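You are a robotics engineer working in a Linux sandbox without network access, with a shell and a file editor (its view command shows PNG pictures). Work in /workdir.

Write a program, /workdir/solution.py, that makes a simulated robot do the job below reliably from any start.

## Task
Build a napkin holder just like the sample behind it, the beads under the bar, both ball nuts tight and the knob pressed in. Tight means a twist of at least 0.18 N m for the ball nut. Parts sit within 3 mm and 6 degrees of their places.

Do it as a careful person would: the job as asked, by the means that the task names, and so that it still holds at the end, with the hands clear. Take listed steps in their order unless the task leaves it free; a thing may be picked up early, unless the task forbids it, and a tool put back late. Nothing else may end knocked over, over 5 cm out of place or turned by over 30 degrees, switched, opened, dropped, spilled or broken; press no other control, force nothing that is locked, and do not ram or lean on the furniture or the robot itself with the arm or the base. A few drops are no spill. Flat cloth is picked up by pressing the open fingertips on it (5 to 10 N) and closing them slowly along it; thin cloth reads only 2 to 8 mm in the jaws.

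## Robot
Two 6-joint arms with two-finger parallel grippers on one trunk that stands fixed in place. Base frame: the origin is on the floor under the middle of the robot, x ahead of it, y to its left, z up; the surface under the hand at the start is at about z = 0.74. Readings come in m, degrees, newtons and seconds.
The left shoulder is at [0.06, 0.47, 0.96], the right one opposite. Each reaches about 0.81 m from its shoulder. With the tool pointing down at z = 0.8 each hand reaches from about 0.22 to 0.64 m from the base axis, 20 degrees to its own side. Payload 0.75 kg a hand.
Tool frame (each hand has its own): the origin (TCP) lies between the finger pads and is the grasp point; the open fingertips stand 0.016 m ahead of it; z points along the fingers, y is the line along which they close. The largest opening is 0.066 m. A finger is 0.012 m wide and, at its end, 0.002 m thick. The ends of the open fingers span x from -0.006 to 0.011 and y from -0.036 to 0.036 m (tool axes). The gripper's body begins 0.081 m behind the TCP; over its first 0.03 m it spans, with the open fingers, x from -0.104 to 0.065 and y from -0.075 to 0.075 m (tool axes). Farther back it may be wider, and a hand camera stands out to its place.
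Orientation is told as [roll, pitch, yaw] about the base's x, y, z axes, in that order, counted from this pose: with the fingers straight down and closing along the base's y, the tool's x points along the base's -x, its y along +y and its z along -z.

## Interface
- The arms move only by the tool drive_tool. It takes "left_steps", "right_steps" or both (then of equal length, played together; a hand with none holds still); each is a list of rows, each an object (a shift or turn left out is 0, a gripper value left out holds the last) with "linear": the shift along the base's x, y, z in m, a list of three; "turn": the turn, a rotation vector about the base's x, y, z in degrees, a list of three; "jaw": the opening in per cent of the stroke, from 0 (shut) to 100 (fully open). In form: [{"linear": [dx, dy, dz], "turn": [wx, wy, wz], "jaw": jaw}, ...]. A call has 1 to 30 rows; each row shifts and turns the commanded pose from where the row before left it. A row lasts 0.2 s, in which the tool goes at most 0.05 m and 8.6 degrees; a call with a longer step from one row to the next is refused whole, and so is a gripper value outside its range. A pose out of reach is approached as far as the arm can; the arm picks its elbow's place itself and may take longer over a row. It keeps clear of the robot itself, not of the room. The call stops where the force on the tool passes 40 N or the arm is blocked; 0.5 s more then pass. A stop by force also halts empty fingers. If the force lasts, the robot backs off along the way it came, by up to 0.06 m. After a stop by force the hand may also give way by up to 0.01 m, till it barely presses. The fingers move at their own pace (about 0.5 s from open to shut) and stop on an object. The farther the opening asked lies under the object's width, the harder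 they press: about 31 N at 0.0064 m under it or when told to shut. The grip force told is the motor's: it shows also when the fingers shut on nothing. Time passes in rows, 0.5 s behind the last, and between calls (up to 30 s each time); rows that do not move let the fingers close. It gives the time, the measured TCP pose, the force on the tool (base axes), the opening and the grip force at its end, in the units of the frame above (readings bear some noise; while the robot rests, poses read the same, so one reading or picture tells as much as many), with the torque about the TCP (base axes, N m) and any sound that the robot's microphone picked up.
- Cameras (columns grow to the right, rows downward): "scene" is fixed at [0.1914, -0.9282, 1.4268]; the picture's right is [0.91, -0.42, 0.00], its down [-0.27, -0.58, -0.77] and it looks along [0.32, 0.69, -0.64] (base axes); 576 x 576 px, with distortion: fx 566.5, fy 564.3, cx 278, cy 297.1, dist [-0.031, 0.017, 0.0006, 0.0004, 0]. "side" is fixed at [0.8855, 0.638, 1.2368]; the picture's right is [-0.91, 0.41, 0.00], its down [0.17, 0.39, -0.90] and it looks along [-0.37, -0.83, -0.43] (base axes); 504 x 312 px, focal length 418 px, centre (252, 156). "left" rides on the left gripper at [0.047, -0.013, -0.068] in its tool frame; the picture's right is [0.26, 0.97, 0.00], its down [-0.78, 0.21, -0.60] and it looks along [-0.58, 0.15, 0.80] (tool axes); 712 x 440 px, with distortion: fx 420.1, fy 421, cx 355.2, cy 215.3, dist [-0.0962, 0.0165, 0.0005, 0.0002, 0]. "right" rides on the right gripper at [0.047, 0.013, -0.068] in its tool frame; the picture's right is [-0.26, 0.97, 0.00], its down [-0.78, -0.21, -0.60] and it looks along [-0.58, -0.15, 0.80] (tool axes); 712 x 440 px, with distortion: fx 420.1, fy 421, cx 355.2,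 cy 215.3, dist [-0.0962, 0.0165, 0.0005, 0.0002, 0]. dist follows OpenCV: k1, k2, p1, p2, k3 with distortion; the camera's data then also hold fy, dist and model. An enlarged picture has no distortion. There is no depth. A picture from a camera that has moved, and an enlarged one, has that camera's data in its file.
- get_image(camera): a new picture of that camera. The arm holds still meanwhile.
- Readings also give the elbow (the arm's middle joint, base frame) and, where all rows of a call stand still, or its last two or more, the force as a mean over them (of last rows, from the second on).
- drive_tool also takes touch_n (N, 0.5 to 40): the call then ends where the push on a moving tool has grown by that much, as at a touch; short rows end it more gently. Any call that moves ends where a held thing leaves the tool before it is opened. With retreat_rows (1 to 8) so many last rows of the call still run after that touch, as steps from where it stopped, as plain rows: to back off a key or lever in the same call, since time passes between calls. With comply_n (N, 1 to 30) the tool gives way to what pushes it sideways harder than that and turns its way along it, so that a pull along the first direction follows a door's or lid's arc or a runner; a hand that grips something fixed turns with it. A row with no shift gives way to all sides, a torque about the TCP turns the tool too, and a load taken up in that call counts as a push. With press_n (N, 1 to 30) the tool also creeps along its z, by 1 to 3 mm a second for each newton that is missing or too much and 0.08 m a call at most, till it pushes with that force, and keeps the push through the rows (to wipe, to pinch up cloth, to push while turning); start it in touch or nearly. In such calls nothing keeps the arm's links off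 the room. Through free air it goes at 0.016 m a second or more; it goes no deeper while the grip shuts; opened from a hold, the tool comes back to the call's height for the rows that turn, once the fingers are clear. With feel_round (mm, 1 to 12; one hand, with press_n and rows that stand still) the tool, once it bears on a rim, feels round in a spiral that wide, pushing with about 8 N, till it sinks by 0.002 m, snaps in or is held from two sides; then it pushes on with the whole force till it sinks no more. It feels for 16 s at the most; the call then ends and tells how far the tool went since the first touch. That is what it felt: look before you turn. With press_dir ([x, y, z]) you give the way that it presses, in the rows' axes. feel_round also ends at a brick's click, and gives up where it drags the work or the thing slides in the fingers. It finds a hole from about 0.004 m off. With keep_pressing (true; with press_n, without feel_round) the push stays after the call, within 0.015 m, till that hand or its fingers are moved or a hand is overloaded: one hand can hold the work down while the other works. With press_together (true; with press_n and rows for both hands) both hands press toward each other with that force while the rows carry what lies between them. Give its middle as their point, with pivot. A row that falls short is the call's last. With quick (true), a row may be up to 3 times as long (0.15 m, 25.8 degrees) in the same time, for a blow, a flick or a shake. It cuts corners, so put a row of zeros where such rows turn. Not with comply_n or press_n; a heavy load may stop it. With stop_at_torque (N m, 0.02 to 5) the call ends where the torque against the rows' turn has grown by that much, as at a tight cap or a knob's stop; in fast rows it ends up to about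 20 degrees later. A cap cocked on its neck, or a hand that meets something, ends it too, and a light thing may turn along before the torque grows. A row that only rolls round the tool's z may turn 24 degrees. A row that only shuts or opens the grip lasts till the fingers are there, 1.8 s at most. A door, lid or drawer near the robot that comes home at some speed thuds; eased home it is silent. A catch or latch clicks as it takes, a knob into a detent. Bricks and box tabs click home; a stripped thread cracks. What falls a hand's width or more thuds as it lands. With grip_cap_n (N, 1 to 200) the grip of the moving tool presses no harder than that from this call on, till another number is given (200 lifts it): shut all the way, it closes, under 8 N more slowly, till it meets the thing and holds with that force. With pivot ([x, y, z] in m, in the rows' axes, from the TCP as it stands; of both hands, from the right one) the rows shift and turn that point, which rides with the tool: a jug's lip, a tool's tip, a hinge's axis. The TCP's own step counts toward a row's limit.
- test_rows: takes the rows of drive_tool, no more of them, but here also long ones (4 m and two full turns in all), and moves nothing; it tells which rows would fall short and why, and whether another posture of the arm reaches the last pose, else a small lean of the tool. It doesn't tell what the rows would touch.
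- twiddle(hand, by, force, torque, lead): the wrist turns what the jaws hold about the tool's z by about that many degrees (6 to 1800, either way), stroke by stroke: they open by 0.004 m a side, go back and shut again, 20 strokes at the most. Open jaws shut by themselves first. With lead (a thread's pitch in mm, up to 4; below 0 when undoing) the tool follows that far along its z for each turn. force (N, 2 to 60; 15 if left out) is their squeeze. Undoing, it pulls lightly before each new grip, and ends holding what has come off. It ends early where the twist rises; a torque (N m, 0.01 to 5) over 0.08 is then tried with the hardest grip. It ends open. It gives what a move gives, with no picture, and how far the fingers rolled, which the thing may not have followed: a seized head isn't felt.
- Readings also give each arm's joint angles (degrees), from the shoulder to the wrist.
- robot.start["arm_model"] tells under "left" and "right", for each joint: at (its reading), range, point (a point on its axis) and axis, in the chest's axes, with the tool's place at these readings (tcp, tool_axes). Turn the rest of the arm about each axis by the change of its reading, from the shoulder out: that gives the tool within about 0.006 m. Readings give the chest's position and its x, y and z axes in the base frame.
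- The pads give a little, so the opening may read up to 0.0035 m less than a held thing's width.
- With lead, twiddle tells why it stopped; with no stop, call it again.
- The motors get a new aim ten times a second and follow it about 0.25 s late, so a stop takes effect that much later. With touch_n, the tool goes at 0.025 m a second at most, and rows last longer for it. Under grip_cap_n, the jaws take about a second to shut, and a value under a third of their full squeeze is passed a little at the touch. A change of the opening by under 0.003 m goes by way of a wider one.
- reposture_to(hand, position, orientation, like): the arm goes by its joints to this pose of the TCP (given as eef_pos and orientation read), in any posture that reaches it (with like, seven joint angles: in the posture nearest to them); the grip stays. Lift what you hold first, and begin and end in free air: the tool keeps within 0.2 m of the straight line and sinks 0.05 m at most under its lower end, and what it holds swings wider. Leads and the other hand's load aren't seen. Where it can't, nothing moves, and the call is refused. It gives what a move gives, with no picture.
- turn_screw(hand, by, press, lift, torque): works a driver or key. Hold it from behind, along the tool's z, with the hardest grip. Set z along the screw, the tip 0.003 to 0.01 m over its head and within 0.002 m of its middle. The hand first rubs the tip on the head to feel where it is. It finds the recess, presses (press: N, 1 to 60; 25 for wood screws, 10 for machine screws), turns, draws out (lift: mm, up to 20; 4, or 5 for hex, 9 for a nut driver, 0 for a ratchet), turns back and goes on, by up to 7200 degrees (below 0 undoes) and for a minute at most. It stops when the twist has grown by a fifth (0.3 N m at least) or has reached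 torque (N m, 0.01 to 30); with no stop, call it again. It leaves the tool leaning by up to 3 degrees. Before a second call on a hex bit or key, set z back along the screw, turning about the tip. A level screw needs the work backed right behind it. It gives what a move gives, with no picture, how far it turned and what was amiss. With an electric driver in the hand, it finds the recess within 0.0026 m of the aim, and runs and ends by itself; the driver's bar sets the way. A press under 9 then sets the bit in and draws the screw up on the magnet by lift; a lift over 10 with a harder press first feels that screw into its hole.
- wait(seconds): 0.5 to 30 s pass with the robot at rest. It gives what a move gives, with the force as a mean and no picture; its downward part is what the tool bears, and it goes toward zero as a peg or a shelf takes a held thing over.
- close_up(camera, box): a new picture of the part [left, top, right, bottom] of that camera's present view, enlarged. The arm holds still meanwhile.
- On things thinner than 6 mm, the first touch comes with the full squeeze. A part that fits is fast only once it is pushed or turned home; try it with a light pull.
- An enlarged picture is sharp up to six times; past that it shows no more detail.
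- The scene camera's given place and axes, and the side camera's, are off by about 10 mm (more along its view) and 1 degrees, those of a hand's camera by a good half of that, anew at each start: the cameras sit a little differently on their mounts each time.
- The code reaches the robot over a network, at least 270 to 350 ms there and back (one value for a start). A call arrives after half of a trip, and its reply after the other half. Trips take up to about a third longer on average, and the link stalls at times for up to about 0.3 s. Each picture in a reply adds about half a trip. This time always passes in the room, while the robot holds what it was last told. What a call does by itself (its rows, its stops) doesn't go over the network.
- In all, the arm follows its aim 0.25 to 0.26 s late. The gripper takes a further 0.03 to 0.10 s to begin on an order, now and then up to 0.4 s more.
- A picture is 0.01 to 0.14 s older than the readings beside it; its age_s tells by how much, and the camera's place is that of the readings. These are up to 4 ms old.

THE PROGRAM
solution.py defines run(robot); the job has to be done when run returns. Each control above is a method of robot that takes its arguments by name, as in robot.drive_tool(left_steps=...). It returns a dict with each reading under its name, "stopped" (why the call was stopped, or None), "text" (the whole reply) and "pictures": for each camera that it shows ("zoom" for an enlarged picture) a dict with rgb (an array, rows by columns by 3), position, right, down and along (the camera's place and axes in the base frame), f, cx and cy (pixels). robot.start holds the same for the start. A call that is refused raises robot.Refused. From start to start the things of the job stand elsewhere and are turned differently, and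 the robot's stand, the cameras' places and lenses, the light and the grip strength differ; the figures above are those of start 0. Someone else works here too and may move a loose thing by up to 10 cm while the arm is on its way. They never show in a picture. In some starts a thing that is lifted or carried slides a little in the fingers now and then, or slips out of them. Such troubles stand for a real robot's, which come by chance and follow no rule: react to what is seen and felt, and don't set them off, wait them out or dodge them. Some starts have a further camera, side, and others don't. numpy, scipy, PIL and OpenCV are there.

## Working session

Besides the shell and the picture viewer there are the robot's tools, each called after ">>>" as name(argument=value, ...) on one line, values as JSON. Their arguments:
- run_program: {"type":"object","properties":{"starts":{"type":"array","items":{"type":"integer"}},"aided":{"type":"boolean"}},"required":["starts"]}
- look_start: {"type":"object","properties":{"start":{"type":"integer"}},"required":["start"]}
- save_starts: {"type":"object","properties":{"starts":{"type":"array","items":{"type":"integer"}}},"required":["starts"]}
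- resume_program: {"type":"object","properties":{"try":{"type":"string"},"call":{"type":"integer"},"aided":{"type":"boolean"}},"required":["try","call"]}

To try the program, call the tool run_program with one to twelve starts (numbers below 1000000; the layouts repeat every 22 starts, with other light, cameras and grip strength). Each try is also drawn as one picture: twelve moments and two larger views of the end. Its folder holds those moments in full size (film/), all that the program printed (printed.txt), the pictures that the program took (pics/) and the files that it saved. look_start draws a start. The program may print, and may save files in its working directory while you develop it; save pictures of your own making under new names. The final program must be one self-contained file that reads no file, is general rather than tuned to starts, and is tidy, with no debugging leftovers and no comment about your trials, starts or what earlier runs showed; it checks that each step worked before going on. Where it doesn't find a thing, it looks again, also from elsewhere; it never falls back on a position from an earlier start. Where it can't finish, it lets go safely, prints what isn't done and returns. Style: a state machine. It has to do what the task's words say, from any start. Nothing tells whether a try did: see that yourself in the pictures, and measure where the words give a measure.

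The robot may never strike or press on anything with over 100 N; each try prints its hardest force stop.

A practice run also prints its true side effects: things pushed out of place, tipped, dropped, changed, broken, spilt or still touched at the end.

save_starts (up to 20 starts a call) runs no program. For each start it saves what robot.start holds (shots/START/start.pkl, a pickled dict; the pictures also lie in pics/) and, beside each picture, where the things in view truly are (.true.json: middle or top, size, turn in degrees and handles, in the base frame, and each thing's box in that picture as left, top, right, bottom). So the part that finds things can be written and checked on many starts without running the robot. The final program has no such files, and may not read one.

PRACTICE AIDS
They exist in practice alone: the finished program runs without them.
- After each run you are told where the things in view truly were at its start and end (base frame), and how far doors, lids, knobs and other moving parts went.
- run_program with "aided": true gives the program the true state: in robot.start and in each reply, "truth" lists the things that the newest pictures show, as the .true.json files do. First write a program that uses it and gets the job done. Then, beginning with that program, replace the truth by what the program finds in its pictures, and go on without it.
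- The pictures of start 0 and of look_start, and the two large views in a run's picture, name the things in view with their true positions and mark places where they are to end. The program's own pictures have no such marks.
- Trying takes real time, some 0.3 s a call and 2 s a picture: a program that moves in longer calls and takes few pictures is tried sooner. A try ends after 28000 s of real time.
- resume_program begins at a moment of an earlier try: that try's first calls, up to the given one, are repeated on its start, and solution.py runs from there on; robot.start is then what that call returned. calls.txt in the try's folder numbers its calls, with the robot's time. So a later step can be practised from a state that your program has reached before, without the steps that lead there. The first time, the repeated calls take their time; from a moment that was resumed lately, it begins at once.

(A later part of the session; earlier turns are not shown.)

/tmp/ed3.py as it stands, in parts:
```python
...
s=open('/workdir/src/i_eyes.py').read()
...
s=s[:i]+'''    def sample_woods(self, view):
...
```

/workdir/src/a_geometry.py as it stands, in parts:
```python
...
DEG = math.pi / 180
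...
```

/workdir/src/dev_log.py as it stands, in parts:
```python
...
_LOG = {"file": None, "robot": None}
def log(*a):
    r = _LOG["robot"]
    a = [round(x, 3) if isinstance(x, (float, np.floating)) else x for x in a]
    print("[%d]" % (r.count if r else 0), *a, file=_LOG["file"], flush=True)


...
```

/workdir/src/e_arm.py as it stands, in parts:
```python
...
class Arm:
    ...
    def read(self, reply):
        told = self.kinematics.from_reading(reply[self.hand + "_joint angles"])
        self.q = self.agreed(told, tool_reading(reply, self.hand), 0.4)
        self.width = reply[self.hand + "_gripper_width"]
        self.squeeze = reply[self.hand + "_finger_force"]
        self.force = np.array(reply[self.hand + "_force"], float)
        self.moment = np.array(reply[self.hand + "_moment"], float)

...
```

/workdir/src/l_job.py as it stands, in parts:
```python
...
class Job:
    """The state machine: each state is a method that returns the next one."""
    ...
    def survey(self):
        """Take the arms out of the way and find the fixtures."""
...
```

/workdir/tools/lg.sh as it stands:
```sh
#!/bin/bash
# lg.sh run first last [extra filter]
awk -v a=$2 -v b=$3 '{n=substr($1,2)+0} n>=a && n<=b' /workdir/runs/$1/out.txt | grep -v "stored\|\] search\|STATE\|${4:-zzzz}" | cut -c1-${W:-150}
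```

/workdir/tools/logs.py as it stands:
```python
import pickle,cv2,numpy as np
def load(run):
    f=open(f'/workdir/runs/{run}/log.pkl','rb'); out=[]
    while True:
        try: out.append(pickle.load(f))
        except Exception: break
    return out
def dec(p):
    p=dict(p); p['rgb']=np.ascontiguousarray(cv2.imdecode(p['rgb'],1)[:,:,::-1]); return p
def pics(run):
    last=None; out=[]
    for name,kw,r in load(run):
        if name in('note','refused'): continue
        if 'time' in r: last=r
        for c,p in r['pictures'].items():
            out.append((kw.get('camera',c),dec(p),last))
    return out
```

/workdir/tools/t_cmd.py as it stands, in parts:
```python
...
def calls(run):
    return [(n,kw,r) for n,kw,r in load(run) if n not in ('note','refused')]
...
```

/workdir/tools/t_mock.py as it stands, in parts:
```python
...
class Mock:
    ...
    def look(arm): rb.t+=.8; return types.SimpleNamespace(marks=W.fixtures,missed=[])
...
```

```bash
cd /workdir; W=170 tools/lg.sh 030_start6615 0 60 "zzzz" | head -70; echo; W=170 tools/lg.sh 030_start6603 0 60 | grep "look\|mount" | head -20
```

```text
[0] mount left 0.912 326
[0] go left [0.26 0.57 1.05] room 197 1 1
[1] mount right 0.967 318
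[1] go right [ 0.26 -0.57  1.05] room 197 1 1
[3] go right [ 0.37 -0.35  1.02] room 198 1 1
[5] look right tray 0.88/152/6
[5] go right [ 0.31 -0.13  1.05] room 213 1 1
[7] look right base 0.92/514/17 rack 0.78/290/9
[7] go right [ 0.43 -0.14  1.  ] room 134 1 1
[9] look right loosened base 0.92/478/8 rack 0.94/143/26
[9] go right [ 0.29 -0.02  0.98] room 124 1 1
[11] look right shifted base 0.94/607/14 tray 0.86/108/6
[11] go right [ 0.26 -0.57  1.05] room 139 1 1
[12] go left [0.39 0.22 1.01] room 197 1 1
[14] look left base 0.94/56/2 rack 0.75/283/4
[14] go left [0.29 0.04 1.03] room 185 1 1
[16] look left base 0.93/559/10 rack 0.73/142/4 tray 0.86/141/11
[16] go left [0.4  0.05 0.97] room 135 1 1
[18] look left base 0.96/503/1 tray 0.87/233/2
[18] go left [ 0.28 -0.03  0.97] room 107 1 1
[20] look left base 0.94/611/3 tray 0.87/101/2
[20] CASTS ('scene', 2, array([0.04, 0.05])) ('left', 3, array([0.04, 0.05])) ('right', 3, array([0.03, 0.07]))
[20] go left [0.26 0.57 1.05] room 141 1 1
[23] sample 0.84/1764 0.975 [0.89 2.84 2.44 0.56 1.01 2.79 2.68 1.53]
[23] PATTERN [0 1 1 0 0 1 1 0] [-0.81  1.14  0.74 -1.14 -0.69  1.09  0.98 -0.17]
[39] confirm base 0.93/349 [ 0.62  0.25 -3.19 -0.05  0.31 -0.2 ]
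[39] confirm rack 0.88/330 [ 0.41  0.29 -3.74  0.15  0.15 -0.24]
[39] confirm tray 0.94/252 [ 3.61  0.26  5.1   2.04  0.75 -0.34]
[39] PULLS [0, 0, 0] [-20.96 -37.01   0.     0.     0.     4.09]
[39] go left [0.41 0.01 0.81] room 29 1 1
[41] look left base 0.98/170/1
[43]   settle 1 [-0.43 -0.81  0.35] [-0.07 -0.27  0.01]
[44] down [ 0.25  1.19 -0.02  0.05  0.29 -0.03] [ 0.4 -1.   1.7]
[47] go left [ 0.3  -0.02  0.96] room 37 5 1
[50] look left base 0.92/520/3 tray 0.95/112/1
[50] base [-1.5   3.35  0.    0.    0.   -2.36]
[50] LOOSEN collar [0.31 0.26 0.75] [0. 1. 0.] None
[50] DRAG left 0.0/4.0 [-27.   0.   0.]
[50] go left [0.31 0.25 0.81] room 25 1 1
[52] look left
[52] refind collar 0.73 0.77/112 [-5.58 -2.96 -0.37 -0.03 -0.36 -0.93]
[52]   other 0.71 0.78 0.78/108 [-5.42 -3.04 -1.02 -0.   -0.06 -0.94]
[52] MOVE bead left 0.8/1.4 True [0.36 0.22 0.76] [ 0.39 -0.02  0.77]
[52] go left [0.34 0.22 0.81] room 26 1 1
[54] look left
[54] refind bead 0.88 0.91/109 [-5.09 -3.07 -0.14 -0.29  0.28 -0.  ]
[57]   settle 2 [-0.15 -0.62 -0.33] [ 0.16 -0.06 -0.15]
[58] down [ 1.36 -0.6   0.29 -0.41 -0.08  0.2 ] [ 0.3 -0.8  2. ]
[59] grip 16.9 26.9 [ 1.28 -0.48  0.08 -0.39 -0.27  0.05] [-1.1 -0.3  4.9]
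[60] lift [ 3.68 -1.06 23.43 -0.25 -0.54  0.26] [-0.2  0.2 -2.3]
[60] go left [ 0.39 -0.02  0.88] room 17 3 1

[0] mount left 0.947 330
[1] mount right 0.936 321
[5] look right base 0.66/119/2 tray 0.96/157/18
[7] look right base 0.95/515/15 rack 0.77/272/8
[9] look right base 0.92/571/15 rack 0.93/180/1
[11] look right base 0.95/525/8 rack 0.57/105/14 tray 0.92/95/6
[14] look left base 0.98/198/1 rack 0.72/293/2
[16] look left base 0.92/495/2 rack 0.63/200/1 tray 0.94/123/7
[18] look left base 0.93/529/0 tray 0.94/213/3
[20] look left base 0.98/541/0 rack 0.54/160/-1 tray 0.98/103/2
[40] look right rack 0.87/123/15
[42] look right base 0.96/223/5
[50] look right base 0.92/447/3 rack 0.77/164/2
[52] look right
```

```bash
cd /workdir; for r in runs/030_start* runs/029_start* runs/028_start*; do echo "== $r"; grep "look \|read_sample" $r/out.txt | awk '/read_sample/{exit} {print}' | cut -c1-130 | sed 's/^[^]]*] *//' ; done | head -330
```

```text
== runs/030_start6600
look right base 0.95/139/1 tray 0.92/151/2
look right base 0.94/464/0 rack 0.79/213/4 tray 0.92/89/0
look right base 0.94/565/2 rack 0.80/298/5
look right base 0.97/516/1 tray 0.93/112/0
look left base 1.00/54/1 rack 0.75/295/5
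look left base 0.92/486/2 rack 0.89/94/1 tray 0.93/107/1
look left base 0.93/521/0 tray 0.86/161/1
look left base 0.92/544/1 rack 0.64/134/4
== runs/030_start6603
look right base 0.66/119/2 tray 0.96/157/18
look right base 0.95/515/15 rack 0.77/272/8
look right base 0.92/571/15 rack 0.93/180/1
look right base 0.95/525/8 rack 0.57/105/14 tray 0.92/95/6
look left base 0.98/198/1 rack 0.72/293/2
look left base 0.92/495/2 rack 0.63/200/1 tray 0.94/123/7
look left base 0.93/529/0 tray 0.94/213/3
look left base 0.98/541/0 rack 0.54/160/-1 tray 0.98/103/2
== runs/030_start6605
look right tray 1.00/155/2
look right base 0.93/569/0 rack 0.76/249/3 tray 0.99/76/0
look right base 0.96/474/1 rack 0.85/351/1
look right base 0.93/519/0 tray 0.98/89/0
look left base 0.92/61/3 rack 0.72/279/9
look left base 0.90/552/8 rack 0.72/137/1 tray 0.96/127/3
look left base 0.96/538/4 tray 0.95/170/2
look left base 0.92/575/1 rack 0.91/87/3 tray 0.99/92/1
== runs/030_start6607
look right tray 1.00/161/2
look right base 0.93/481/1 rack 0.73/241/3 tray 0.98/100/1
look right base 0.94/516/2 rack 0.92/172/1
look right base 0.90/548/2 tray 0.97/174/0
look left base 0.79/112/3 rack 0.75/317/9
look left base 0.85/573/1 rack 0.92/104/2 tray 0.95/182/1
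look left base 0.93/605/2 tray 0.96/145/1
look left base 0.93/588/1 rack 0.62/171/1 tray 0.97/146/1
== runs/030_start6608
look right tray 1.00/144/1
look right base 0.91/559/0 rack 0.76/214/1 tray 0.98/76/1
look right base 0.93/523/1 rack 0.76/258/4
look right base 0.91/611/1
look left base 0.99/115/2 rack 0.74/283/1
look left base 0.96/549/1 shifted rack 0.79/208/1 tray 0.99/120/0
look left base 0.97/528/1 tray 0.98/174/0
look left base 0.94/627/2
== runs/030_start6612
look right tray 0.87/146/1
look right base 0.96/502/1 rack 0.72/218/2
look right base 0.95/464/1 rack 0.90/154/0
look right base 0.97/539/1 tray 0.95/96/0
look left base 0.98/220/1 rack 0.75/292/1
look left base 0.97/493/2 rack 0.78/184/1 tray 0.89/131/0
look left base 0.94/469/2 tray 0.90/229/0
look left base 0.94/508/1 rack 0.90/141/0
== runs/030_start6614
look right tray 0.97/153/1
look right base 0.90/546/1 rack 0.77/233/4
look right base 0.93/473/1 rack 0.79/273/2
look right base 0.95/510/1 tray 0.97/106/1
look left base 1.00/174/1 rack 0.71/285/1
look left base 0.94/531/2 rack 0.70/180/0 tray 0.93/138/0
look left base 0.94/540/1 tray 0.93/193/1
look left base 0.95/556/1 rack 0.59/172/0
== runs/030_start6615
look right tray 0.88/152/6
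look right base 0.92/514/17 rack 0.78/290/9
look right loosened base 0.92/478/8 rack 0.94/143/26
look right shifted base 0.94/607/14 tray 0.86/108/6
look left base 0.94/56/2 rack 0.75/283/4
look left base 0.93/559/10 rack 0.73/142/4 tray 0.86/141/11
look left base 0.96/503/1 tray 0.87/233/2
look left base 0.94/611/3 tray 0.87/101/2
== runs/030_start6616
look right base 0.83/190/4 tray 1.00/168/2
look right base 0.90/555/1 rack 0.77/192/3 tray 1.00/83/0
look right base 0.94/477/1 rack 0.84/285/3
look right base 0.93/537/1 tray 0.96/112/0
look left base 0.96/271/4 rack 0.75/261/1
look left base 0.92/547/3 tray 0.98/120/0
look left base 0.95/537/1 tray 0.99/155/0
look left base 0.92/584/2 tray 0.98/125/1
== runs/030_start6618
look right tray 0.91/146/1
look right base 0.93/496/2 rack 0.78/264/5 tray 0.91/94/1
look right base 0.91/566/1 rack 0.94/174/3
look right base 0.95/503/2 rack 0.62/125/2 tray 0.86/138/1
look left base 0.99/119/6 rack 0.83/303/3
look left base 0.93/484/2 rack 0.72/144/0 tray 0.92/173/0
look left base 0.96/494/1 tray 0.95/208/0
look left base 0.97/551/1 rack 0.62/121/1
== runs/030_start6620
look right base 0.93/105/1 tray 0.94/155/0
look right base 0.93/557/1 tray 0.96/84/0
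look right base 0.92/472/0 rack 0.83/319/1
look right base 0.94/556/1 tray 0.97/99/0
look left base 0.98/230/5 rack 0.77/303/1
look left base 0.91/565/1 rack 0.83/84/0 tray 0.92/119/1
look left base 0.92/571/1 tray 0.91/124/1
look left base 0.92/618/1 tray 0.93/84/0
== runs/030_start6621
look right tray 0.95/178/3
look right base 0.92/467/1 rack 0.79/271/7 tray 0.89/73/0
look right base 0.89/591/1 rack 0.81/286/4
look right base 0.96/512/4 tray 0.96/81/0
look left base 0.97/182/2 rack 0.73/301/2
look left base 0.92/496/1 rack 0.72/161/2 tray 0.95/140/1
look left base 0.93/535/1 tray 0.90/166/0
look left base 0.98/541/1 rack 0.65/184/2
== runs/029_start4400
look right base 0.87/167/1 tray 0.91/147/2
look right base 0.93/462/1 rack 0.80/221/4 tray 0.90/88/1
look right base 0.94/579/4 rack 0.80/258/5
look right base 0.96/507/1 tray 0.92/112/1
look left base 0.96/147/2 rack 0.71/298/4
look left base 0.91/508/2 rack 0.89/93/1 tray 0.94/127/0
look left base 0.94/514/1 tray 0.89/174/1
look left base 0.92/511/1 rack 0.77/134/1 tray 0.90/125/1
== runs/029_start4401
look right base 1.00/53/0 tray 1.00/154/1
look right base 0.92/538/2 rack 0.77/234/3 tray 0.99/87/0
look right base 0.95/488/1 rack 0.99/89/0
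look right base 0.97/532/1 tray 0.98/120/0
look left rack 0.82/299/4
look left base 0.95/499/15 tray 0.97/150/1
look left base 0.97/547/3 tray 0.96/187/1
look left base 0.94/558/2 tray 0.95/110/1
== runs/029_start4402
look right base 0.98/115/3 tray 0.94/157/1
look right base 0.89/467/1 rack 0.77/276/7 tray 0.90/100/1
look right base 0.95/471/1 rack 0.92/174/1
look right base 0.95/486/1 rack 0.73/92/4 tray 0.93/146/1
look left base 0.89/242/2 rack 0.69/303/2
look left base 0.90/502/1 rack 0.73/115/0 tray 0.96/139/0
look left base 0.92/529/1 tray 0.93/205/1
look left base 0.89/501/1 rack 0.86/102/1 tray 0.91/145/0
== runs/029_start4404
look right base 0.98/103/1 tray 1.00/167/0
look right base 0.94/546/0 rack 0.74/197/3
look right base 0.95/481/1 rack 0.81/264/1
look right base 0.93/530/1 tray 0.95/147/1
look left rack 0.73/286/3
look left base 0.95/518/1 tray 0.96/231/0
look left base 0.96/545/1 tray 0.97/228/1
look left base 0.92/570/1 tray 0.97/156/0
== runs/029_start4406
look right base 0.97/92/0 tray 0.93/146/1
look right base 0.96/502/1 rack 0.78/207/5 tray 0.95/77/0
look right base 0.94/460/0 rack 0.94/150/0
look right base 0.97/485/1 tray 0.97/102/0
look left base 0.91/108/2 rack 0.82/286/16
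look left loosened base 0.92/503/33 rack 0.73/109/19 tray 0.97/129/7
look left base 0.94/499/2 tray 0.94/252/1
look left base 0.93/569/11
== runs/029_start4408
look right base 0.59/60/2 tray 1.00/163/5
look right base 0.94/541/6 rack 0.78/237/5
look right base 0.96/532/5 rack 0.80/278/2
look right base 0.93/619/2 tray 1.00/79/1
look left rack 0.76/291/2
look left base 0.95/510/2 rack 0.66/202/7 tray 0.99/113/1
look left base 0.98/484/1 tray 0.99/135/0
look left base 0.95/539/2 rack 0.95/105/3
== runs/029_start4409
look right tray 0.88/157/3
look right base 0.90/499/1 rack 0.78/198/2
look right base 0.93/531/1 rack 0.81/242/4
look right base 0.96/532/0 rack 0.59/214/6
look left base 0.90/405/0 rack 0.72/277/6
look left base 0.92/551/3 rack 0.60/253/6 tray 0.81/105/4
look left base 0.93/578/4 tray 0.86/177/3
look left base 0.95/534/1 rack 0.62/173/6
== runs/029_start4410
look right tray 0.94/183/3
look right base 0.92/474/0 rack 0.80/262/6
look right base 0.97/520/1 rack 0.84/229/1
look right base 0.95/553/2 tray 0.93/110/0
look left base 0.93/228/4 rack 0.74/300/1
look left base 0.95/559/2 rack 0.92/96/0 tray 0.96/197/1
look left base 0.94/603/1 tray 0.95/210/0
look left base 0.95/569/1 rack 0.60/168/0 tray 0.92/96/0
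== runs/029_start4411
look right tray 0.93/160/3
look right base 0.94/491/1 rack 0.81/142/0
look right base 0.97/471/1 rack 0.80/239/3
look right base 0.96/523/1
look left base 0.93/205/3 rack 0.75/287/3
look left base 0.95/569/0 rack 0.69/148/0 tray 0.91/112/0
look left base 0.94/598/0 tray 0.93/135/0
look left base 0.97/579/0 rack 0.88/95/0
== runs/029_start4412
look right tray 0.87/163/0
look right base 0.96/513/1 rack 0.73/254/1
look right base 0.97/492/1 rack 0.91/157/0
look right base 0.97/538/0 rack 0.98/101/1 tray 0.96/91/0
look left base 1.00/128/0 rack 0.74/282/0
look left base 0.95/501/1 rack 0.70/171/1 tray 0.89/156/0
look left base 0.94/487/0 tray 0.89/155/0
look left base 0.93/479/1 rack 0.93/98/0
== runs/029_start4413
look right tray 0.82/150/4
look right base 0.92/489/21 rack 0.79/232/8
look right base 0.90/520/3 rack 0.82/274/1
look right base 0.97/549/4
look left base 0.95/293/1 rack 0.75/292/2
look left base 0.96/560/3 rack 0.63/252/2 tray 0.89/101/3
look left base 0.94/604/1 tray 0.82/174/0
look left base 0.96/556/1 rack 0.59/231/2
== runs/029_start4417
look right base 0.95/59/1 tray 0.77/151/1
look right base 0.96/507/2 rack 0.80/275/4
look right base 0.96/585/2 rack 0.95/177/0
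look right base 0.96/513/1 shifted rack 0.76/156/0
look left base 0.97/202/5 loosened rack 0.72/286/5
look left base 0.97/500/1 rack 0.71/216/1 tray 0.78/104/0
look left base 0.95/510/0 tray 0.91/212/0
look left base 0.97/552/0 rack 0.56/202/4
== runs/028_start2202
look right base 0.97/96/3 tray 0.94/155/1
look right base 0.91/475/2 rack 0.74/262/7 tray 0.87/76/1
look right base 0.92/471/4 rack 0.79/247/6
look right base 0.93/501/1 tray 0.94/143/0
look left base 0.86/279/3 rack 0.74/282/3
look left base 0.89/503/9 rack 0.71/127/5 tray 0.93/140/3
look left base 0.90/546/3 tray 0.92/226/2
look left base 0.90/480/3 rack 0.90/81/2 tray 0.92/158/1
== runs/028_start2203
look right base 0.75/82/4 tray 0.96/162/16
look right base 0.95/522/15 rack 0.76/268/5 tray 0.94/75/12
look right base 0.93/568/15 rack 0.93/174/1
look right base 0.96/533/10 tray 0.93/93/5
look left base 0.95/159/1 rack 0.75/272/2
look left base 0.93/469/2 rack 0.65/198/1 tray 0.97/97/4
look left base 0.92/483/1 tray 0.94/165/1
look left base 0.98/523/0 rack 0.56/158/1 tray 0.97/83/3
== runs/028_start2205
look right base 0.90/114/3 tray 1.00/152/2
look right base 0.93/568/0 rack 0.85/177/2 tray 0.99/79/0
look right base 0.96/468/1 rack 0.84/324/8
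look right base 0.93/524/3 tray 0.97/112/0
look left rack 0.71/292/7
look left base 0.89/533/2 rack 0.74/123/1 tray 0.96/109/1
look left base 0.96/527/2 tray 0.96/157/2
look left base 0.90/566/1 rack 0.93/83/1
== runs/028_start2207
look right tray 1.00/143/2
look right base 0.95/492/1 rack 0.75/252/4 tray 0.98/107/0
look right base 0.97/510/3 rack 0.94/161/1
look right base 0.95/560/1 tray 0.97/148/1
look left base 0.94/176/9 rack 0.72/284/2 tray 0.98/89/0
look left base 0.94/557/1 tray 0.98/229/0
look left base 0.95/540/1 tray 0.97/139/0
look left base 0.95/549/2 rack 0.61/114/0 tray 0.95/155/0
== runs/028_start2208
look right tray 1.00/165/1
look right base 0.90/540/0 rack 0.77/238/4 tray 0.99/74/0
look right base 0.94/538/1 rack 0.78/267/4
look right base 0.94/624/1
look left base 0.85/134/1 rack 0.74/279/2
look left base 0.94/537/2 rack 0.66/209/8 tray 0.98/124/1
look left base 0.97/516/1 tray 0.99/150/1
look left base 0.93/627/2
== runs/028_start2209
look right tray 0.86/152/2
look right base 0.91/502/0 rack 0.75/236/4
look right base 0.95/526/2 rack 0.83/262/5
look right base 0.94/526/2 rack 0.58/146/10
look left base 0.93/379/0 rack 0.72/287/2
look left base 0.95/547/4 rack 0.66/252/5 tray 0.83/120/1
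look left base 0.94/591/4 tray 0.88/159/0
look left base 0.98/559/1 rack 0.65/188/1
== runs/028_start2212
look right base 0.97/98/1 tray 0.86/151/1
look right base 0.95/517/2 rack 0.70/234/1 tray 0.96/92/0
look right base 0.96/473/1 rack 0.95/164/0
look right base 0.97/516/0 rack 0.96/93/1 tray 0.90/89/0
look left base 0.99/96/1 rack 0.73/275/0
look left base 0.92/495/1 rack 0.65/155/1 tray 0.89/150/0
look left base 0.93/488/1 tray 0.88/181/1
look left base 0.92/521/1 rack 0.94/106/0
== runs/028_start2213
look right tray 0.84/149/24
look right loosened base 0.93/475/38 rack 0.76/253/10
look right base 0.91/511/6 rack 0.75/248/7
look right base 0.93/545/6 tray 0.82/93/5
look left base 0.92/317/0 rack 0.73/285/1
look left base 0.93/562/2 rack 0.58/238/1 tray 0.90/103/2
look left base 0.91/636/1 tray 0.84/188/0
look left base 0.95/561/1 rack 0.49/197/-1
== runs/028_start2214
look right base 1.00/94/2 tray 0.97/146/0
look right base 0.91/538/1 rack 0.78/239/6
look right base 0.93/467/1 rack 0.91/230/15
look right base 0.95/503/1 tray 0.97/99/0
look left rack 0.74/291/1
look left base 0.94/518/5 rack 0.68/185/1 tray 0.97/111/0
look left base 0.97/535/1 tray 0.96/195/0
look left base 0.95/564/2 rack 0.65/177/3
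== runs/028_start2215
look right base 1.00/81/1 tray 0.85/144/20
look right base 0.94/540/6 rack 0.74/221/9
look right base 0.92/473/1 rack 0.96/167/3
look right base 0.93/554/2 tray 0.97/93/16
look left base 0.93/80/1 rack 0.72/295/1
look left base 0.94/552/2 rack 0.80/139/0 tray 0.85/140/6
look left base 0.96/510/1 tray 0.86/203/4
look left base 0.95/594/1 rack 0.56/178/0 tray 0.89/109/4
== runs/028_start2217
look right tray 0.76/146/1
look right base 0.94/518/2 rack 0.80/258/4
look right base 0.95/539/2 rack 0.85/227/8
look right base 0.97/518/2 shifted rack 0.83/126/1
look left base 0.97/132/3 rack 0.76/288/9
look left base 0.92/491/9 rack 0.74/244/7 tray 0.69/105/1
look left base 0.91/500/2 tray 0.88/175/2
look left base 0.96/528/3 rack 0.58/230/3
== runs/028_start2219
look right base 0.98/65/2 tray 0.96/151/1
look right base 0.94/493/1 tray 0.99/88/0
look right base 0.94/450/0 rack 0.86/336/2
look right base 0.97/479/1 tray 0.98/97/0
look left base 0.91/250/4 rack 0.71/284/3
look left base 0.93/499/4 rack 0.88/86/1 tray 0.97/159/2
look left base 0.93/493/2 tray 0.95/139/1
look left base 0.95/504/3 rack 0.86/104/1 tray 0.93/102/0
```

```bash
cd /workdir; cat tools/t_st.py; sed -n 1,153p src/dev_log.py; ls runs/030_start6615 | head -30; ls runs/030_start6615/pics | head -20
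```

```text
# helpers: job from a snapshot, scene views and hand views of a run
from lib import *
import glob,pickle,types
from lib import _LOG
class Replay0:
    class Refused(Exception): pass
    def __init__(s,run):
        s.L=load(run); s.start=dict(s.L[0][2]); s.start['pictures']={c:dec(p) for c,p in s.start['pictures'].items()}
def job_at(run,call,state='choose'):
    rb=Replay0(run); job=Job(rb); _LOG.pop('seats',None)
    f=sorted(glob.glob('/workdir/runs/%s/snap_%04d_%s.pkl'%(run,call,state)))[0]
    load_state(job,f); return job
def scene_at(job,call):
    n=0; scene=[]
    for name,kw,r in job.robot.L:
        if name in('note','refused','start'): continue
        n+=1
        if n>call: break
        if r.get('pictures') and kw['camera']=='scene':
            if name=='get_image': scene=[]
            v=View(dec(list(r['pictures'].values())[0])); v.T=job.eyes.scene_camera(job.belief['scene'])@inv(job.eyes.told_scene)@v.T; scene.append(v)
    return scene
def hand_at(job,call):
    n=0; cur=None
    for name,kw,r in job.robot.L:
        if name=='note' and kw=='view' and n==call:
            cur.T=r[1]; cur.blind=cur.covered(finger_solids(r[3]),r[2]); return cur
        if name in('note','refused','start'): continue
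        n+=1
        if n==call: cur=View(dec(list(r['pictures'].values())[0]))
def tintmap(f,tint,k=3):
    im=f.rgb[:,:,::-1].copy(); m=im//2; m[f.tinted(tint)]=(0,0,255); m[f.blind]=0
    return cv2.resize(np.hstack([im,m]),None,fx=k,fy=k,interpolation=cv2.INTER_NEAREST)


# ---------------------------------------------------------------- development recorder
import pickle as _pickle, time as _time, traceback as _traceback, os as _os


RESUME = None


class Recorder:
    def __init__(self, robot):
        self._robot = robot
        self._file = open("log.pkl", "wb")
        self.Refused = robot.Refused
        self.start = robot.start
        self.now = robot.start
        if RESUME:
            self.start = _pickle.load(open("/workdir/runs/%s/log.pkl" % RESUME[0], "rb"))[2]
            for p in self.start["pictures"].values():
                p["rgb"] = cv2.imdecode(p["rgb"], 1)[:, :, ::-1].copy()
        self.count = 0
        self._dump("start", {}, self.start)
        if RESUME:
            self.count = RESUME[1]

    def _dump(self, name, kw, reply):
        r = dict(reply)
        r["pictures"] = {c: {**p, "rgb": cv2.imencode(".png", p["rgb"][:, :, ::-1], [cv2.IMWRITE_PNG_COMPRESSION, 1])[1]}
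                         for c, p in reply.get("pictures", {}).items()}
        _pickle.dump((name, kw, r), self._file)
        self._file.flush()

    def note(self, tag, data):
        _pickle.dump(("note", tag, data), self._file)

    def __getattr__(self, name):
        def call(**kw):
            try:
                reply = getattr(self._robot, name)(**kw)
            except self.Refused as e:
                _pickle.dump(("refused", (name, kw), str(e)), self._file)
                raise
            self.count += 1
            _LOG["t"] = reply.get("time", _LOG.get("t", 0))
            self._dump(name, kw, reply)
            _LOG["reply"] = reply
            return reply
        return call


U6 = np.array([1e3, 1e3, 1e3, 1 / DEG, 1 / DEG, 1 / DEG])
np.set_printoptions(linewidth=200, suppress=True, precision=2)
_LOG = {"file": None, "robot": None}


def log(*a):
    r = _LOG["robot"]
    a = [round(x, 3) if isinstance(x, (float, np.floating)) else x for x in a]
    print("[%d]" % (r.count if r else 0), *a, file=_LOG["file"], flush=True)


def note_view(eyes, arm, view):
    if _LOG["robot"]:
        _LOG["robot"].note("view", (arm.hand, view.T, arm.T, arm.width, [(f.name, f.T) for f in eyes.world.fixtures],
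                                    [(p.kind.name, p.T) for p in eyes.world.parts if p.local is not None]))


def note_part(part):
    if _LOG["robot"] and part.local is not None:
        _LOG["robot"].note("part", (part.kind.name, part.T))


def record(robot):
    _LOG["file"] = open("out.txt", "w")
    _LOG["robot"] = Recorder(robot)
    return _LOG["robot"]


def log_reply(arm, reply):
    extra = {k: v for k, v in reply.items() if k not in ("text", "pictures", "truth", "stopped", "time", "stops so far") and not k.startswith(("left", "right", "chest"))}
    if reply["stopped"] or extra:
        log("  !", arm.hand, reply["stopped"], extra, arm.force, "w %.1f" % (arm.width * 1e3))


def note_state(job, state):
    log("STATE", state.__name__, "t=%.0f cpu=%.0f" % (_LOG.get("t", 0), _time.process_time()))
    w = job.world
    if not w.parts:
        return
    every = w.stores + _LOG.setdefault("seats", w.seats)
    def grasp(p):
        return p.grasp and next((i for i, g in enumerate(p.kind.grasps) if g is p.grasp), None)
    snap = dict(state=state.__name__, belief=(job.belief.mean, job.belief.covariance, job.belief.slots), outline=w.outline,
                scene=job.eyes.told_scene, casts=job.eyes.casts,
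                arms=[{k: v for k, v in vars(a).items() if k in ("aim", "planned", "axis", "q", "width", "told_mount", "kinematics_state")} | {"kin": vars(a.kinematics)} for a in job.arms],
                parts=[(p.local, every.index(p.seat) if p.seat else None, job.arms.index(p.arm) if p.arm else None, grasp(p)) for p in w.parts],
                done=[s.done for s in every], seat=every.index(job.seat) if job.seat else None, arm=job.arms.index(job.arm) if job.arm else None)
    _pickle.dump(snap, open("snap_%04d_%s.pkl" % (_LOG["robot"].count, state.__name__), "wb"))


def load_state(job, path):
    snap = _pickle.load(open(path, "rb"))
    w = job.world
    job.belief.mean, job.belief.covariance, job.belief.slots = snap["belief"]
    w.lay_out([DARK_SPINDLE, PALE_SPINDLE, PALE_SPINDLE, DARK_SPINDLE] * 2)
    w.outline = snap["outline"]
    job.eyes.casts = snap.get("casts", job.eyes.casts)
    every = w.stores + _LOG.setdefault("seats", w.seats)
    for a, d in zip(job.arms, snap["arms"]):
        vars(a.kinematics).update(d.pop("kin"))
        vars(a).update(d)
    for p, (local, seat, arm, g) in zip(w.parts, snap["parts"]):
        p.local, p.seat, p.arm = local, None if seat is None else every[seat], None if arm is None else job.arms[arm]
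        p.grasp = None if g is None else p.kind.grasps[g]
        if p.seat:
            p.seat.part = p
        if p.arm:
            p.arm.held = p
    for s, d in zip(every, snap["done"]):
        s.done = d
    job.seat = None if snap["seat"] is None else every[snap["seat"]]
    job.arm = None if snap["arm"] is None else job.arms[snap["arm"]]
    return getattr(job, snap["state"])


def start_number():
    return int(_os.getcwd().split("start")[-1].split("_")[0])


def dev_start(job):
    if RESUME:
        return load_state(job, "/workdir/runs/%s/snap_%04d_%s.pkl" % RESUME)
    return job.survey


def truth(*names):
    t = _LOG["reply"].get("truth") or []
    t = t.get("things", []) if isinstance(t, dict) else t
    return [{k: v for k, v in x.items() if k not in ("size", "box", "foot_top_z")} for x in t if any(n in x["name"] for n in names)]


def said(reply):
    return [l for l in reply["text"].split("\n") if not l.startswith(("left_", "right_", "chest", "time")) and "joints allow" not in l]


def dev_offset(part):
    return np.zeros(3)


def run(robot):
    robot = record(robot)
    job = Job(robot)
    job.run(dev_start(job))
calls.txt
film
film.png
log.pkl
out.txt
pics
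printed.txt
snap_0023_take_stock.pkl
snap_0039_choose.pkl
snap_0039_shift_base.pkl
snap_0050_choose.pkl
snap_0050_loosen.pkl
snap_0052_choose.pkl
snap_0052_pick.pkl
snap_0060_carry.pkl
snap_0088_check.pkl
snap_0090_choose.pkl
snap_0090_pick.pkl
snap_0098_carry.pkl
snap_0106_choose.pkl
snap_0106_pick.pkl
snap_0117_carry.pkl
snap_0140_check.pkl
snap_0144_choose.pkl
snap_0144_pick.pkl
snap_0146_choose.pkl
snap_0146_pick.pkl
snap_0154_carry.pkl
snap_0162_recover.pkl
snap_0164_carry.pkl
000_left.json
000_left.png
000_right.json
000_right.png
000_scene.json
000_scene.png
000_side.json
000_side.png
004_scene.json
004_scene.png
007_right.json
007_right.png
009_right.json
009_right.png
012_right.json
012_right.png
015_right.json
015_right.png
020_left.json
020_left.png
```

```bash
cd /workdir; cat tools/lib.py; cat > tools/t_cal.py <<'E'
# replay the calibration looks of runs in another order
from lib import *
import sys,copy,io,contextlib,glob
from lib import _LOG
class Replay:
    class Refused(Exception): pass
    def __init__(s,run):
        s.L=[]
        f=open('/workdir/runs/%s/log.pkl'%run,'rb'); import pickle
        while len(s.L)<45: s.L.append(pickle.load(f))
        s.start=dict(s.L[0][2]); s.start['pictures']={c:dec(p) for c,p in s.start['pictures'].items()}
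        s.calls=[(n,k,r) for n,k,r in s.L if n not in('note','refused','start')]; s.i=0
    def __getattr__(s,name):
        def call(**kw):
            while s.calls[s.i][0]!=name: s.i+=1
            n,k,r=s.calls[s.i]; s.i+=1
            r=dict(r); r['pictures']={c:dec(p) for c,p in r.get('pictures',{}).items()}
            return r
        return call
orders=[(0,1,2,3),(1,2,3,0)]
for run in sys.argv[1:]:
    rb=Replay(run); job=Job(rb); _LOG['file']=io.StringIO()
    job.hands.park=lambda arm:None
    job.survey()
    looks=[]; last={}
    for j,(n,k,r) in enumerate(rb.calls):
        if n=='drive_tool': last=r
        if n=='get_image' and k['camera']!='scene': looks.append((k['camera'],last,j))
    looks=looks[:8]
    b=job.belief; saved=(b.mean.copy(),b.covariance.copy())
    print('==',run)
    for order in orders:
        b.mean,b.covariance=saved[0].copy(),saved[1].copy()
        for c in('left','right'): job.eyes.casts[c]=[]
        _LOG['file']=io.StringIO()
        for half in (looks[:4],looks[4:]):
            for i in order:
                hand,last,j=half[i]; arm=job.arms[hand=='right']; arm.read(last); rb.i=j
                job.eyes.look(arm)
        lines=_LOG['file'].getvalue().strip().split('\n')
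        import re
        sur=[[int(x) for x in re.findall(r'/(-?\d+)(?= |$)',l)] for l in lines]
        flags=sum(('shifted' in l)+('loosened' in l) for l in lines)
        print(order,'sum',sum(max(x,0) for s in sur for x in s),'max',max(x for s in sur for x in s),'flags',flags,'R',b['right offsets']/DEG,'L',b['left offsets']/DEG,b['base']*1e3)
        if flags or max(x for s in sur for x in s)>14: print('    ',' | '.join(l[9:] for l in lines))
E
cd tools; time python3 t_cal.py 030_start6615 030_start6603 029_start4406 029_start4413 028_start2213 028_start2215
```

```text
import sys,time,os
sys.path.insert(0,'/workdir/tools')
from logs import *; from mont import mont
for _f in sorted(os.listdir('/workdir/src')):
    if _f[1]=='_' and _f.endswith('.py'): exec(compile(open('/workdir/src/'+_f).read(),_f,'exec'))
exec(open('/workdir/src/dev_log.py').read())
U6=np.array([1e3,1e3,1e3,1/DEG,1/DEG,1/DEG])
def draw(view,members,T,others=(),im=None,col=(0,255,0),sc=2,gamma=0.6):
    if im is None:
        im=cv2.resize(view.rgb[:,:,::-1],None,fx=sc,fy=sc,interpolation=cv2.INTER_CUBIC); im=np.ascontiguousarray((255*(im/255.)**gamma).astype(np.uint8))
    P,N,s,o=contour(view,members,T,others,3.0)
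    if len(P):
        for p in view.project(apply(T,P)): cv2.circle(im,tuple(np.round(((p+.5)*sc-.5)*16).astype(int).tolist()),int(10*max(1,sc/2)),col,-1,cv2.LINE_AA,4)
    return im
def reading(r,h): return pose(r[h+'_eef_pos'],Rotation.from_euler('xyz',r[h+'_orientation'],degrees=True).as_matrix()@TOOL_DOWN)
from scipy.spatial import cKDTree
def dense(view,members,T):
    eye=apply(inv(T),view.T[:3,3]); Ps=[];Ns=[]
    for sh,M in members:
        P,N,_=sh.outline(apply(inv(M),eye)); Ps.append(apply(M,P)); Ns.append(N@M[:3,:3].T)
    P=np.vstack(Ps); N=unit(((np.vstack(Ns)@T[:3,:3].T)@view.T[:3,:3])[:,:2])
    return view.project(apply(T,P)),N
def fit_params(make,G,keys,data,iters=4,reach=3,eps=5e-5,verbose=True):
    """data: list of [view,T,cov,others,extra]; make(G,extra)->members"""
    G=dict(G)
    for it in range(iters):
        A=np.eye(len(keys))/0.003**2; b=np.zeros(len(keys)); sup=[]
        cache={}
        for d in data:
            view,T,cov,others,ex=d
            key=repr(ex)
            if key not in cache: cache[key]=(make(G,ex),[make({**G,k:G[k]+eps},ex) for k in keys])
            mem,alts=cache[key]
            f=refine(view,mem,T,T,cov,others,(reach,3),3.0); d[1]=T=f.T; sup.append(f.support)
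            P,N,S,_=contour(view,mem,T,others,3.0)
            if len(P)<6: continue
            px,J=pixel_rates(view,T,P,N); off,bel=edge_candidates(view,px,N,S,reach)
            like=bel*np.exp(-.5*(off/(reach*.5))**2); tot=like.sum(1); w=tot/(tot+.15); r=(like*off).sum(1)/(tot+1e-9)
            Jg=[]
            for m in alts:
                q,n=dense(view,m,T)
                i=cKDTree(np.c_[q,n*6]).query(np.c_[px,N*6])[1]
                dd=((q[i]-px)*n[i]).sum(1); dd[np.abs(dd)>1.5]=0
                Jg.append(dd/eps)
            Jg=np.array(Jg).T
            Hpp=(J*w[:,None]).T@J+np.linalg.inv(cov); Hpg=(J*w[:,None]).T@Jg
            A+=(Jg*w[:,None]).T@Jg-Hpg.T@np.linalg.solve(Hpp,Hpg)
            b+=Jg.T@(w*r)-Hpg.T@np.linalg.solve(Hpp,J.T@(w*r))
        x=np.linalg.solve(A,b)
        for k,v in zip(keys,x): G[k]+=v
        if verbose and it in(0,iters-1): print('sup %.3f'%np.mean(sup),' '.join('%s=%.2f'%(k,G[k]*1e3) for k in keys))
    return G
def darkmask(v):
    return cv2.dilate((cv2.morphologyEx(((v.smooth.max(2)<45)&(np.ptp(v.smooth,axis=2)<9)).astype(np.uint8),cv2.MORPH_OPEN,np.ones((15,15)))),np.ones((7,7)))>0
def topview(v,z,x0,x1,y0,y1,res):
    xs=np.arange(x1,x0,-res); ys=np.arange(y1,y0,-res)
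    X,Y=np.meshgrid(xs,ys,indexing='ij')
    px=v.project(np.c_[X.ravel(),Y.ravel(),np.full(X.size,z)]).reshape(*X.shape,2).astype(np.float32)
    return cv2.remap(v.rgb[:,:,::-1].copy(),px[...,0],px[...,1],cv2.INTER_CUBIC)
def rawview(f):
    import json
    j=json.load(open(f+'.json')); j['rgb']=cv2.imread(f+'.png')[:,:,::-1]; return View(j)
== 030_start6615
(0, 1, 2, 3) sum 125 max 26 flags 2 R [ 2.02  0.35 -1.59 -0.91  2.33  1.79] L [-2.14  0.28  0.02  2.01  0.4  -0.44] [  391.03   -67.35 -1849.47]
     right tray 0.88/152/6 | right base 0.92/514/17 rack 0.78/290/9 | right loosened base 0.92/478/8 rack 0.94/143/26 | right shifted base 0.94/607/14 tray 0.86/108/6 | left base 0.94/56/2 rack 0.75/283/4 | left base 0.93/559/10 rack 0.73/142/4 tray 0.86/141/11 | left base 0.96/503/1 tray 0.87/233/2 | left base 0.94/611/3 tray 0.87/101/2
(1, 2, 3, 0) sum 41 max 9 flags 0 R [ 0.06  0.16 -0.13 -1.29  1.55 -1.1 ] L [-1.21  0.42 -0.02  2.07  0.43 -0.73] [  399.62   -70.5  -1827.29]
== 030_start6603
(0, 1, 2, 3) sum 105 max 18 flags 0 R [ 1.2   0.84 -0.62 -3.22  0.57 -1.41] L [ 0.29  0.09  0.32  0.78 -0.7   2.54] [ 499.13 -125.07    0.69]
     right base 0.66/119/2 tray 0.96/157/18 | right base 0.95/515/15 rack 0.77/272/8 | right base 0.92/571/15 rack 0.93/180/1 | right base 0.95/525/8 rack 0.57/105/14 tray 0.92/95/6 | left base 0.98/198/1 rack 0.72/293/2 | left base 0.92/495/2 rack 0.63/200/1 tray 0.94/123/7 | left base 0.93/529/0 tray 0.94/213/3 | left base 0.98/541/0 rack 0.54/160/-1 tray 0.98/103/2
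(1, 2, 3, 0) sum 37 max 12 flags 0 R [ 1.17  0.62 -0.76 -4.03  0.69 -1.06] L [-0.34 -0.01  0.46  0.85 -0.77  2.48] [ 497.37 -129.     -9.28]
== 029_start4406
(0, 1, 2, 3) sum 99 max 33 flags 1 R [-0.02  0.13 -0.23 -1.22 -0.24 -0.09] L [ 0.6  -0.26 -0.01 -3.57  2.4  -0.25] [ 402.47  -71.23 1450.28]
     right base 0.97/92/0 tray 0.93/146/1 | right base 0.96/502/1 rack 0.78/207/5 tray 0.95/77/0 | right base 0.94/460/0 rack 0.94/150/0 | right base 0.97/485/1 tray 0.97/102/0 | left base 0.91/108/2 rack 0.82/286/16 | left loosened base 0.92/503/33 rack 0.73/109/19 tray 0.97/129/7 | left base 0.94/499/2 tray 0.94/252/1 | left base 0.93/569/11
(1, 2, 3, 0) sum 19 max 6 flags 0 R [ 0.38  0.07 -0.19 -1.22 -0.24 -0.1 ] L [ 0.92  0.12 -0.36 -3.58  2.38 -0.28] [ 402.31  -69.36 1456.14]
== 029_start4413
(0, 1, 2, 3) sum 56 max 21 flags 0 R [ 0.21  0.22  0.11 -0.98 -0.53 -1.67] L [-0.04  0.23  0.53  0.54  0.2   0.81] [  557.11   -31.48 -3031.14]
     right tray 0.82/150/4 | right base 0.92/489/21 rack 0.79/232/8 | right base 0.90/520/3 rack 0.82/274/1 | right base 0.97/549/4 | left base 0.95/293/1 rack 0.75/292/2 | left base 0.96/560/3 rack 0.63/252/2 tray 0.89/101/3 | left base 0.94/604/1 tray 0.82/174/0 | left base 0.96/556/1 rack 0.59/231/2
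(1, 2, 3, 0) sum 22 max 6 flags 0 R [ 0.15  0.16  0.13 -0.89 -0.5  -1.54] L [-0.2   0.28  0.49  0.54  0.2   0.79] [  556.05   -32.68 -3032.87]
== 028_start2213
(0, 1, 2, 3) sum 104 max 38 flags 1 R [ 0.39 -0.01  0.42 -0.93 -0.78 -1.79] L [0.32 0.18 0.43 0.53 0.27 0.71] [  556.88   -29.39 -3021.95]
     right tray 0.84/149/24 | right loosened base 0.93/475/38 rack 0.76/253/10 | right base 0.91/511/6 rack 0.75/248/7 | right base 0.93/545/6 tray 0.82/93/5 | left base 0.92/317/0 rack 0.73/285/1 | left base 0.93/562/2 rack 0.58/238/1 tray 0.90/103/2 | left base 0.91/636/1 tray 0.84/188/0 | left base 0.95/561/1 rack 0.49/197/-1
(1, 2, 3, 0) sum 24 max 7 flags 0 R [ 0.29  0.02  0.41 -0.82 -0.73 -1.61] L [0.08 0.2  0.4  0.53 0.28 0.7 ] [  556.1    -30.71 -3025.54]
== 028_start2215
(0, 1, 2, 3) sum 78 max 20 flags 0 R [ 0.73 -0.44 -0.31 -1.18  1.77 -0.89] L [-0.9   0.46 -0.18  2.16  0.56 -0.36] [  395.48   -65.33 -1825.28]
     right base 1.00/81/1 tray 0.85/144/20 | right base 0.94/540/6 rack 0.74/221/9 | right base 0.92/473/1 rack 0.96/167/3 | right base 0.93/554/2 tray 0.97/93/16 | left base 0.93/80/1 rack 0.72/295/1 | left base 0.94/552/2 rack 0.80/139/0 tray 0.85/140/6 | left base 0.96/510/1 tray 0.86/203/4 | left base 0.95/594/1 rack 0.56/178/0 tray 0.89/109/4
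(1, 2, 3, 0) sum 28 max 10 flags 0 R [ 0.3  -0.21 -0.04 -1.33  1.59 -1.16] L [-0.75  0.38 -0.09  2.12  0.54 -0.33] [  397.55   -66.15 -1823.87]
real	0m35.101s
user	0m34.354s
sys	0m0.669s
```

```bash
cd /workdir/tools; sed -i 's/^orders=.*/orders=[(1,2,3,0)]/' t_cal.py; (python3 t_cal.py $(ls ../runs | grep "^030_start\|^027_start") > /tmp/c1.txt 2>&1 &  python3 t_cal.py $(ls ../runs | grep "^029_start\|^028_start") > /tmp/c2.txt 2>&1; wait); cat /tmp/c1.txt /tmp/c2.txt | awk '/^==/{r=$2;next} /^\(/{print r,$5,$6,$7,$8,$9,$10;next} {print}' | cut -c1-420
```

```text
027_start2201 sum 31 max 5 flags 0
027_start2202 sum 36 max 7 flags 0
027_start2206 sum 25 max 4 flags 0
027_start2207 sum 24 max 9 flags 0
027_start2208 sum 35 max 6 flags 0
027_start2209 sum 20 max 4 flags 0
027_start2211 sum 17 max 4 flags 0
027_start2212 sum 14 max 2 flags 0
027_start2213 sum 27 max 9 flags 0
027_start2216 sum 30 max 6 flags 0
Traceback (most recent call last):
  File "/workdir/tools/t_cal.py", line 22, in <module>
    rb=Replay(run); job=Job(rb); _LOG['file']=io.StringIO()
  File "/workdir/tools/t_cal.py", line 10, in __init__
    while len(s.L)<45: s.L.append(pickle.load(f))
                                  ~~~~~~~~~~~^^^
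EOFError: Ran out of input
028_start2202 sum 34 max 7 flags 0
028_start2203 sum 18 max 4 flags 0
028_start2205 sum 32 max 8 flags 0
028_start2207 sum 26 max 9 flags 0
028_start2208 sum 31 max 6 flags 0
028_start2209 sum 31 max 9 flags 0
028_start2212 sum 16 max 2 flags 0
028_start2213 sum 24 max 7 flags 0
028_start2214 sum 40 max 15 flags 0
     right base 0.91/538/2 rack 0.79/239/6 | right base 0.93/468/1 rack 0.91/231/15 | right base 0.95/500/1 tray 0.97/99/0 | right base 1.00/96/2 tray 0.97/147/0 | left base 0.94/516/1 rack 0.68/185/2 tray 0.97/112/0 | left base 0.97/535/3 tray 0.96/195/0 | left base 0.95/565/2 rack 0.65/176/3 | left base 1.00/80/0 rack 0.74/290/2
028_start2215 sum 28 max 10 flags 0
028_start2217 sum 60 max 23 flags 1
     right base 0.94/518/1 rack 0.79/255/4 | right base 0.95/539/2 rack 0.85/227/8 | right base 0.97/519/2 shifted rack 0.83/125/1 | right tray 0.77/146/1 | left base 0.92/489/5 rack 0.75/252/4 tray 0.70/104/1 | left base 0.91/499/3 tray 0.88/177/1 | left base 0.96/531/1 rack 0.58/229/2 | left base 0.95/139/1 rack 0.76/289/23
028_start2219 sum 15 max 4 flags 0
029_start4400 sum 29 max 5 flags 0
029_start4401 sum 22 max 6 flags 0
029_start4402 sum 29 max 7 flags 0
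029_start4404 sum 15 max 3 flags 0
029_start4406 sum 19 max 6 flags 0
029_start4408 sum 33 max 4 flags 0
029_start4409 sum 49 max 9 flags 0
029_start4410 sum 24 max 6 flags 0
029_start4411 sum 16 max 4 flags 0
029_start4412 sum 9 max 1 flags 0
029_start4413 sum 22 max 6 flags 0
029_start4417 sum 36 max 14 flags 1
     right base 0.96/508/3 rack 0.80/276/4 | right base 0.96/584/2 rack 0.94/176/0 | right base 0.96/513/1 shifted rack 0.76/155/0 | right tray 0.77/152/1 | left base 0.97/496/5 rack 0.82/228/2 tray 0.77/103/0 | left base 0.95/510/0 tray 0.90/214/1 | left base 0.97/555/1 rack 0.58/198/2 | left base 0.96/202/0 rack 0.79/280/14
```

```bash
cd /workdir/tools; (python3 t_cal.py $(ls ../runs | grep "^030_start" | head -6) > /tmp/c1.txt 2>&1 &  python3 t_cal.py $(ls ../runs | grep "^030_start" | tail -6) > /tmp/c2.txt 2>&1; wait); cat /tmp/c1.txt /tmp/c2.txt | awk '/^==/{r=$2;next} /^\(/{print r,$5,$6,$7,$8,$9,$10;next} {print}' | cut -c1-420
```

```text
030_start6600 sum 30 max 5 flags 0
030_start6603 sum 37 max 12 flags 0
030_start6605 sum 23 max 8 flags 0
030_start6607 sum 31 max 10 flags 0
030_start6608 sum 32 max 14 flags 1
     right base 0.92/559/1 rack 0.77/214/1 tray 0.98/76/1 | right base 0.93/523/1 rack 0.77/259/3 | right base 0.91/611/0 | right tray 1.00/145/2 | left base 0.96/547/2 shifted rack 0.80/212/1 tray 0.99/119/1 | left base 0.97/528/2 tray 0.98/173/0 | left base 0.94/631/1 | left base 1.00/119/2 rack 0.81/284/14
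030_start6612 sum 13 max 3 flags 0
030_start6614 sum 20 max 4 flags 0
030_start6615 sum 41 max 9 flags 0
030_start6616 sum 25 max 4 flags 0
030_start6618 sum 31 max 6 flags 0
030_start6620 sum 16 max 4 flags 0
030_start6621 sum 31 max 7 flags 0
```

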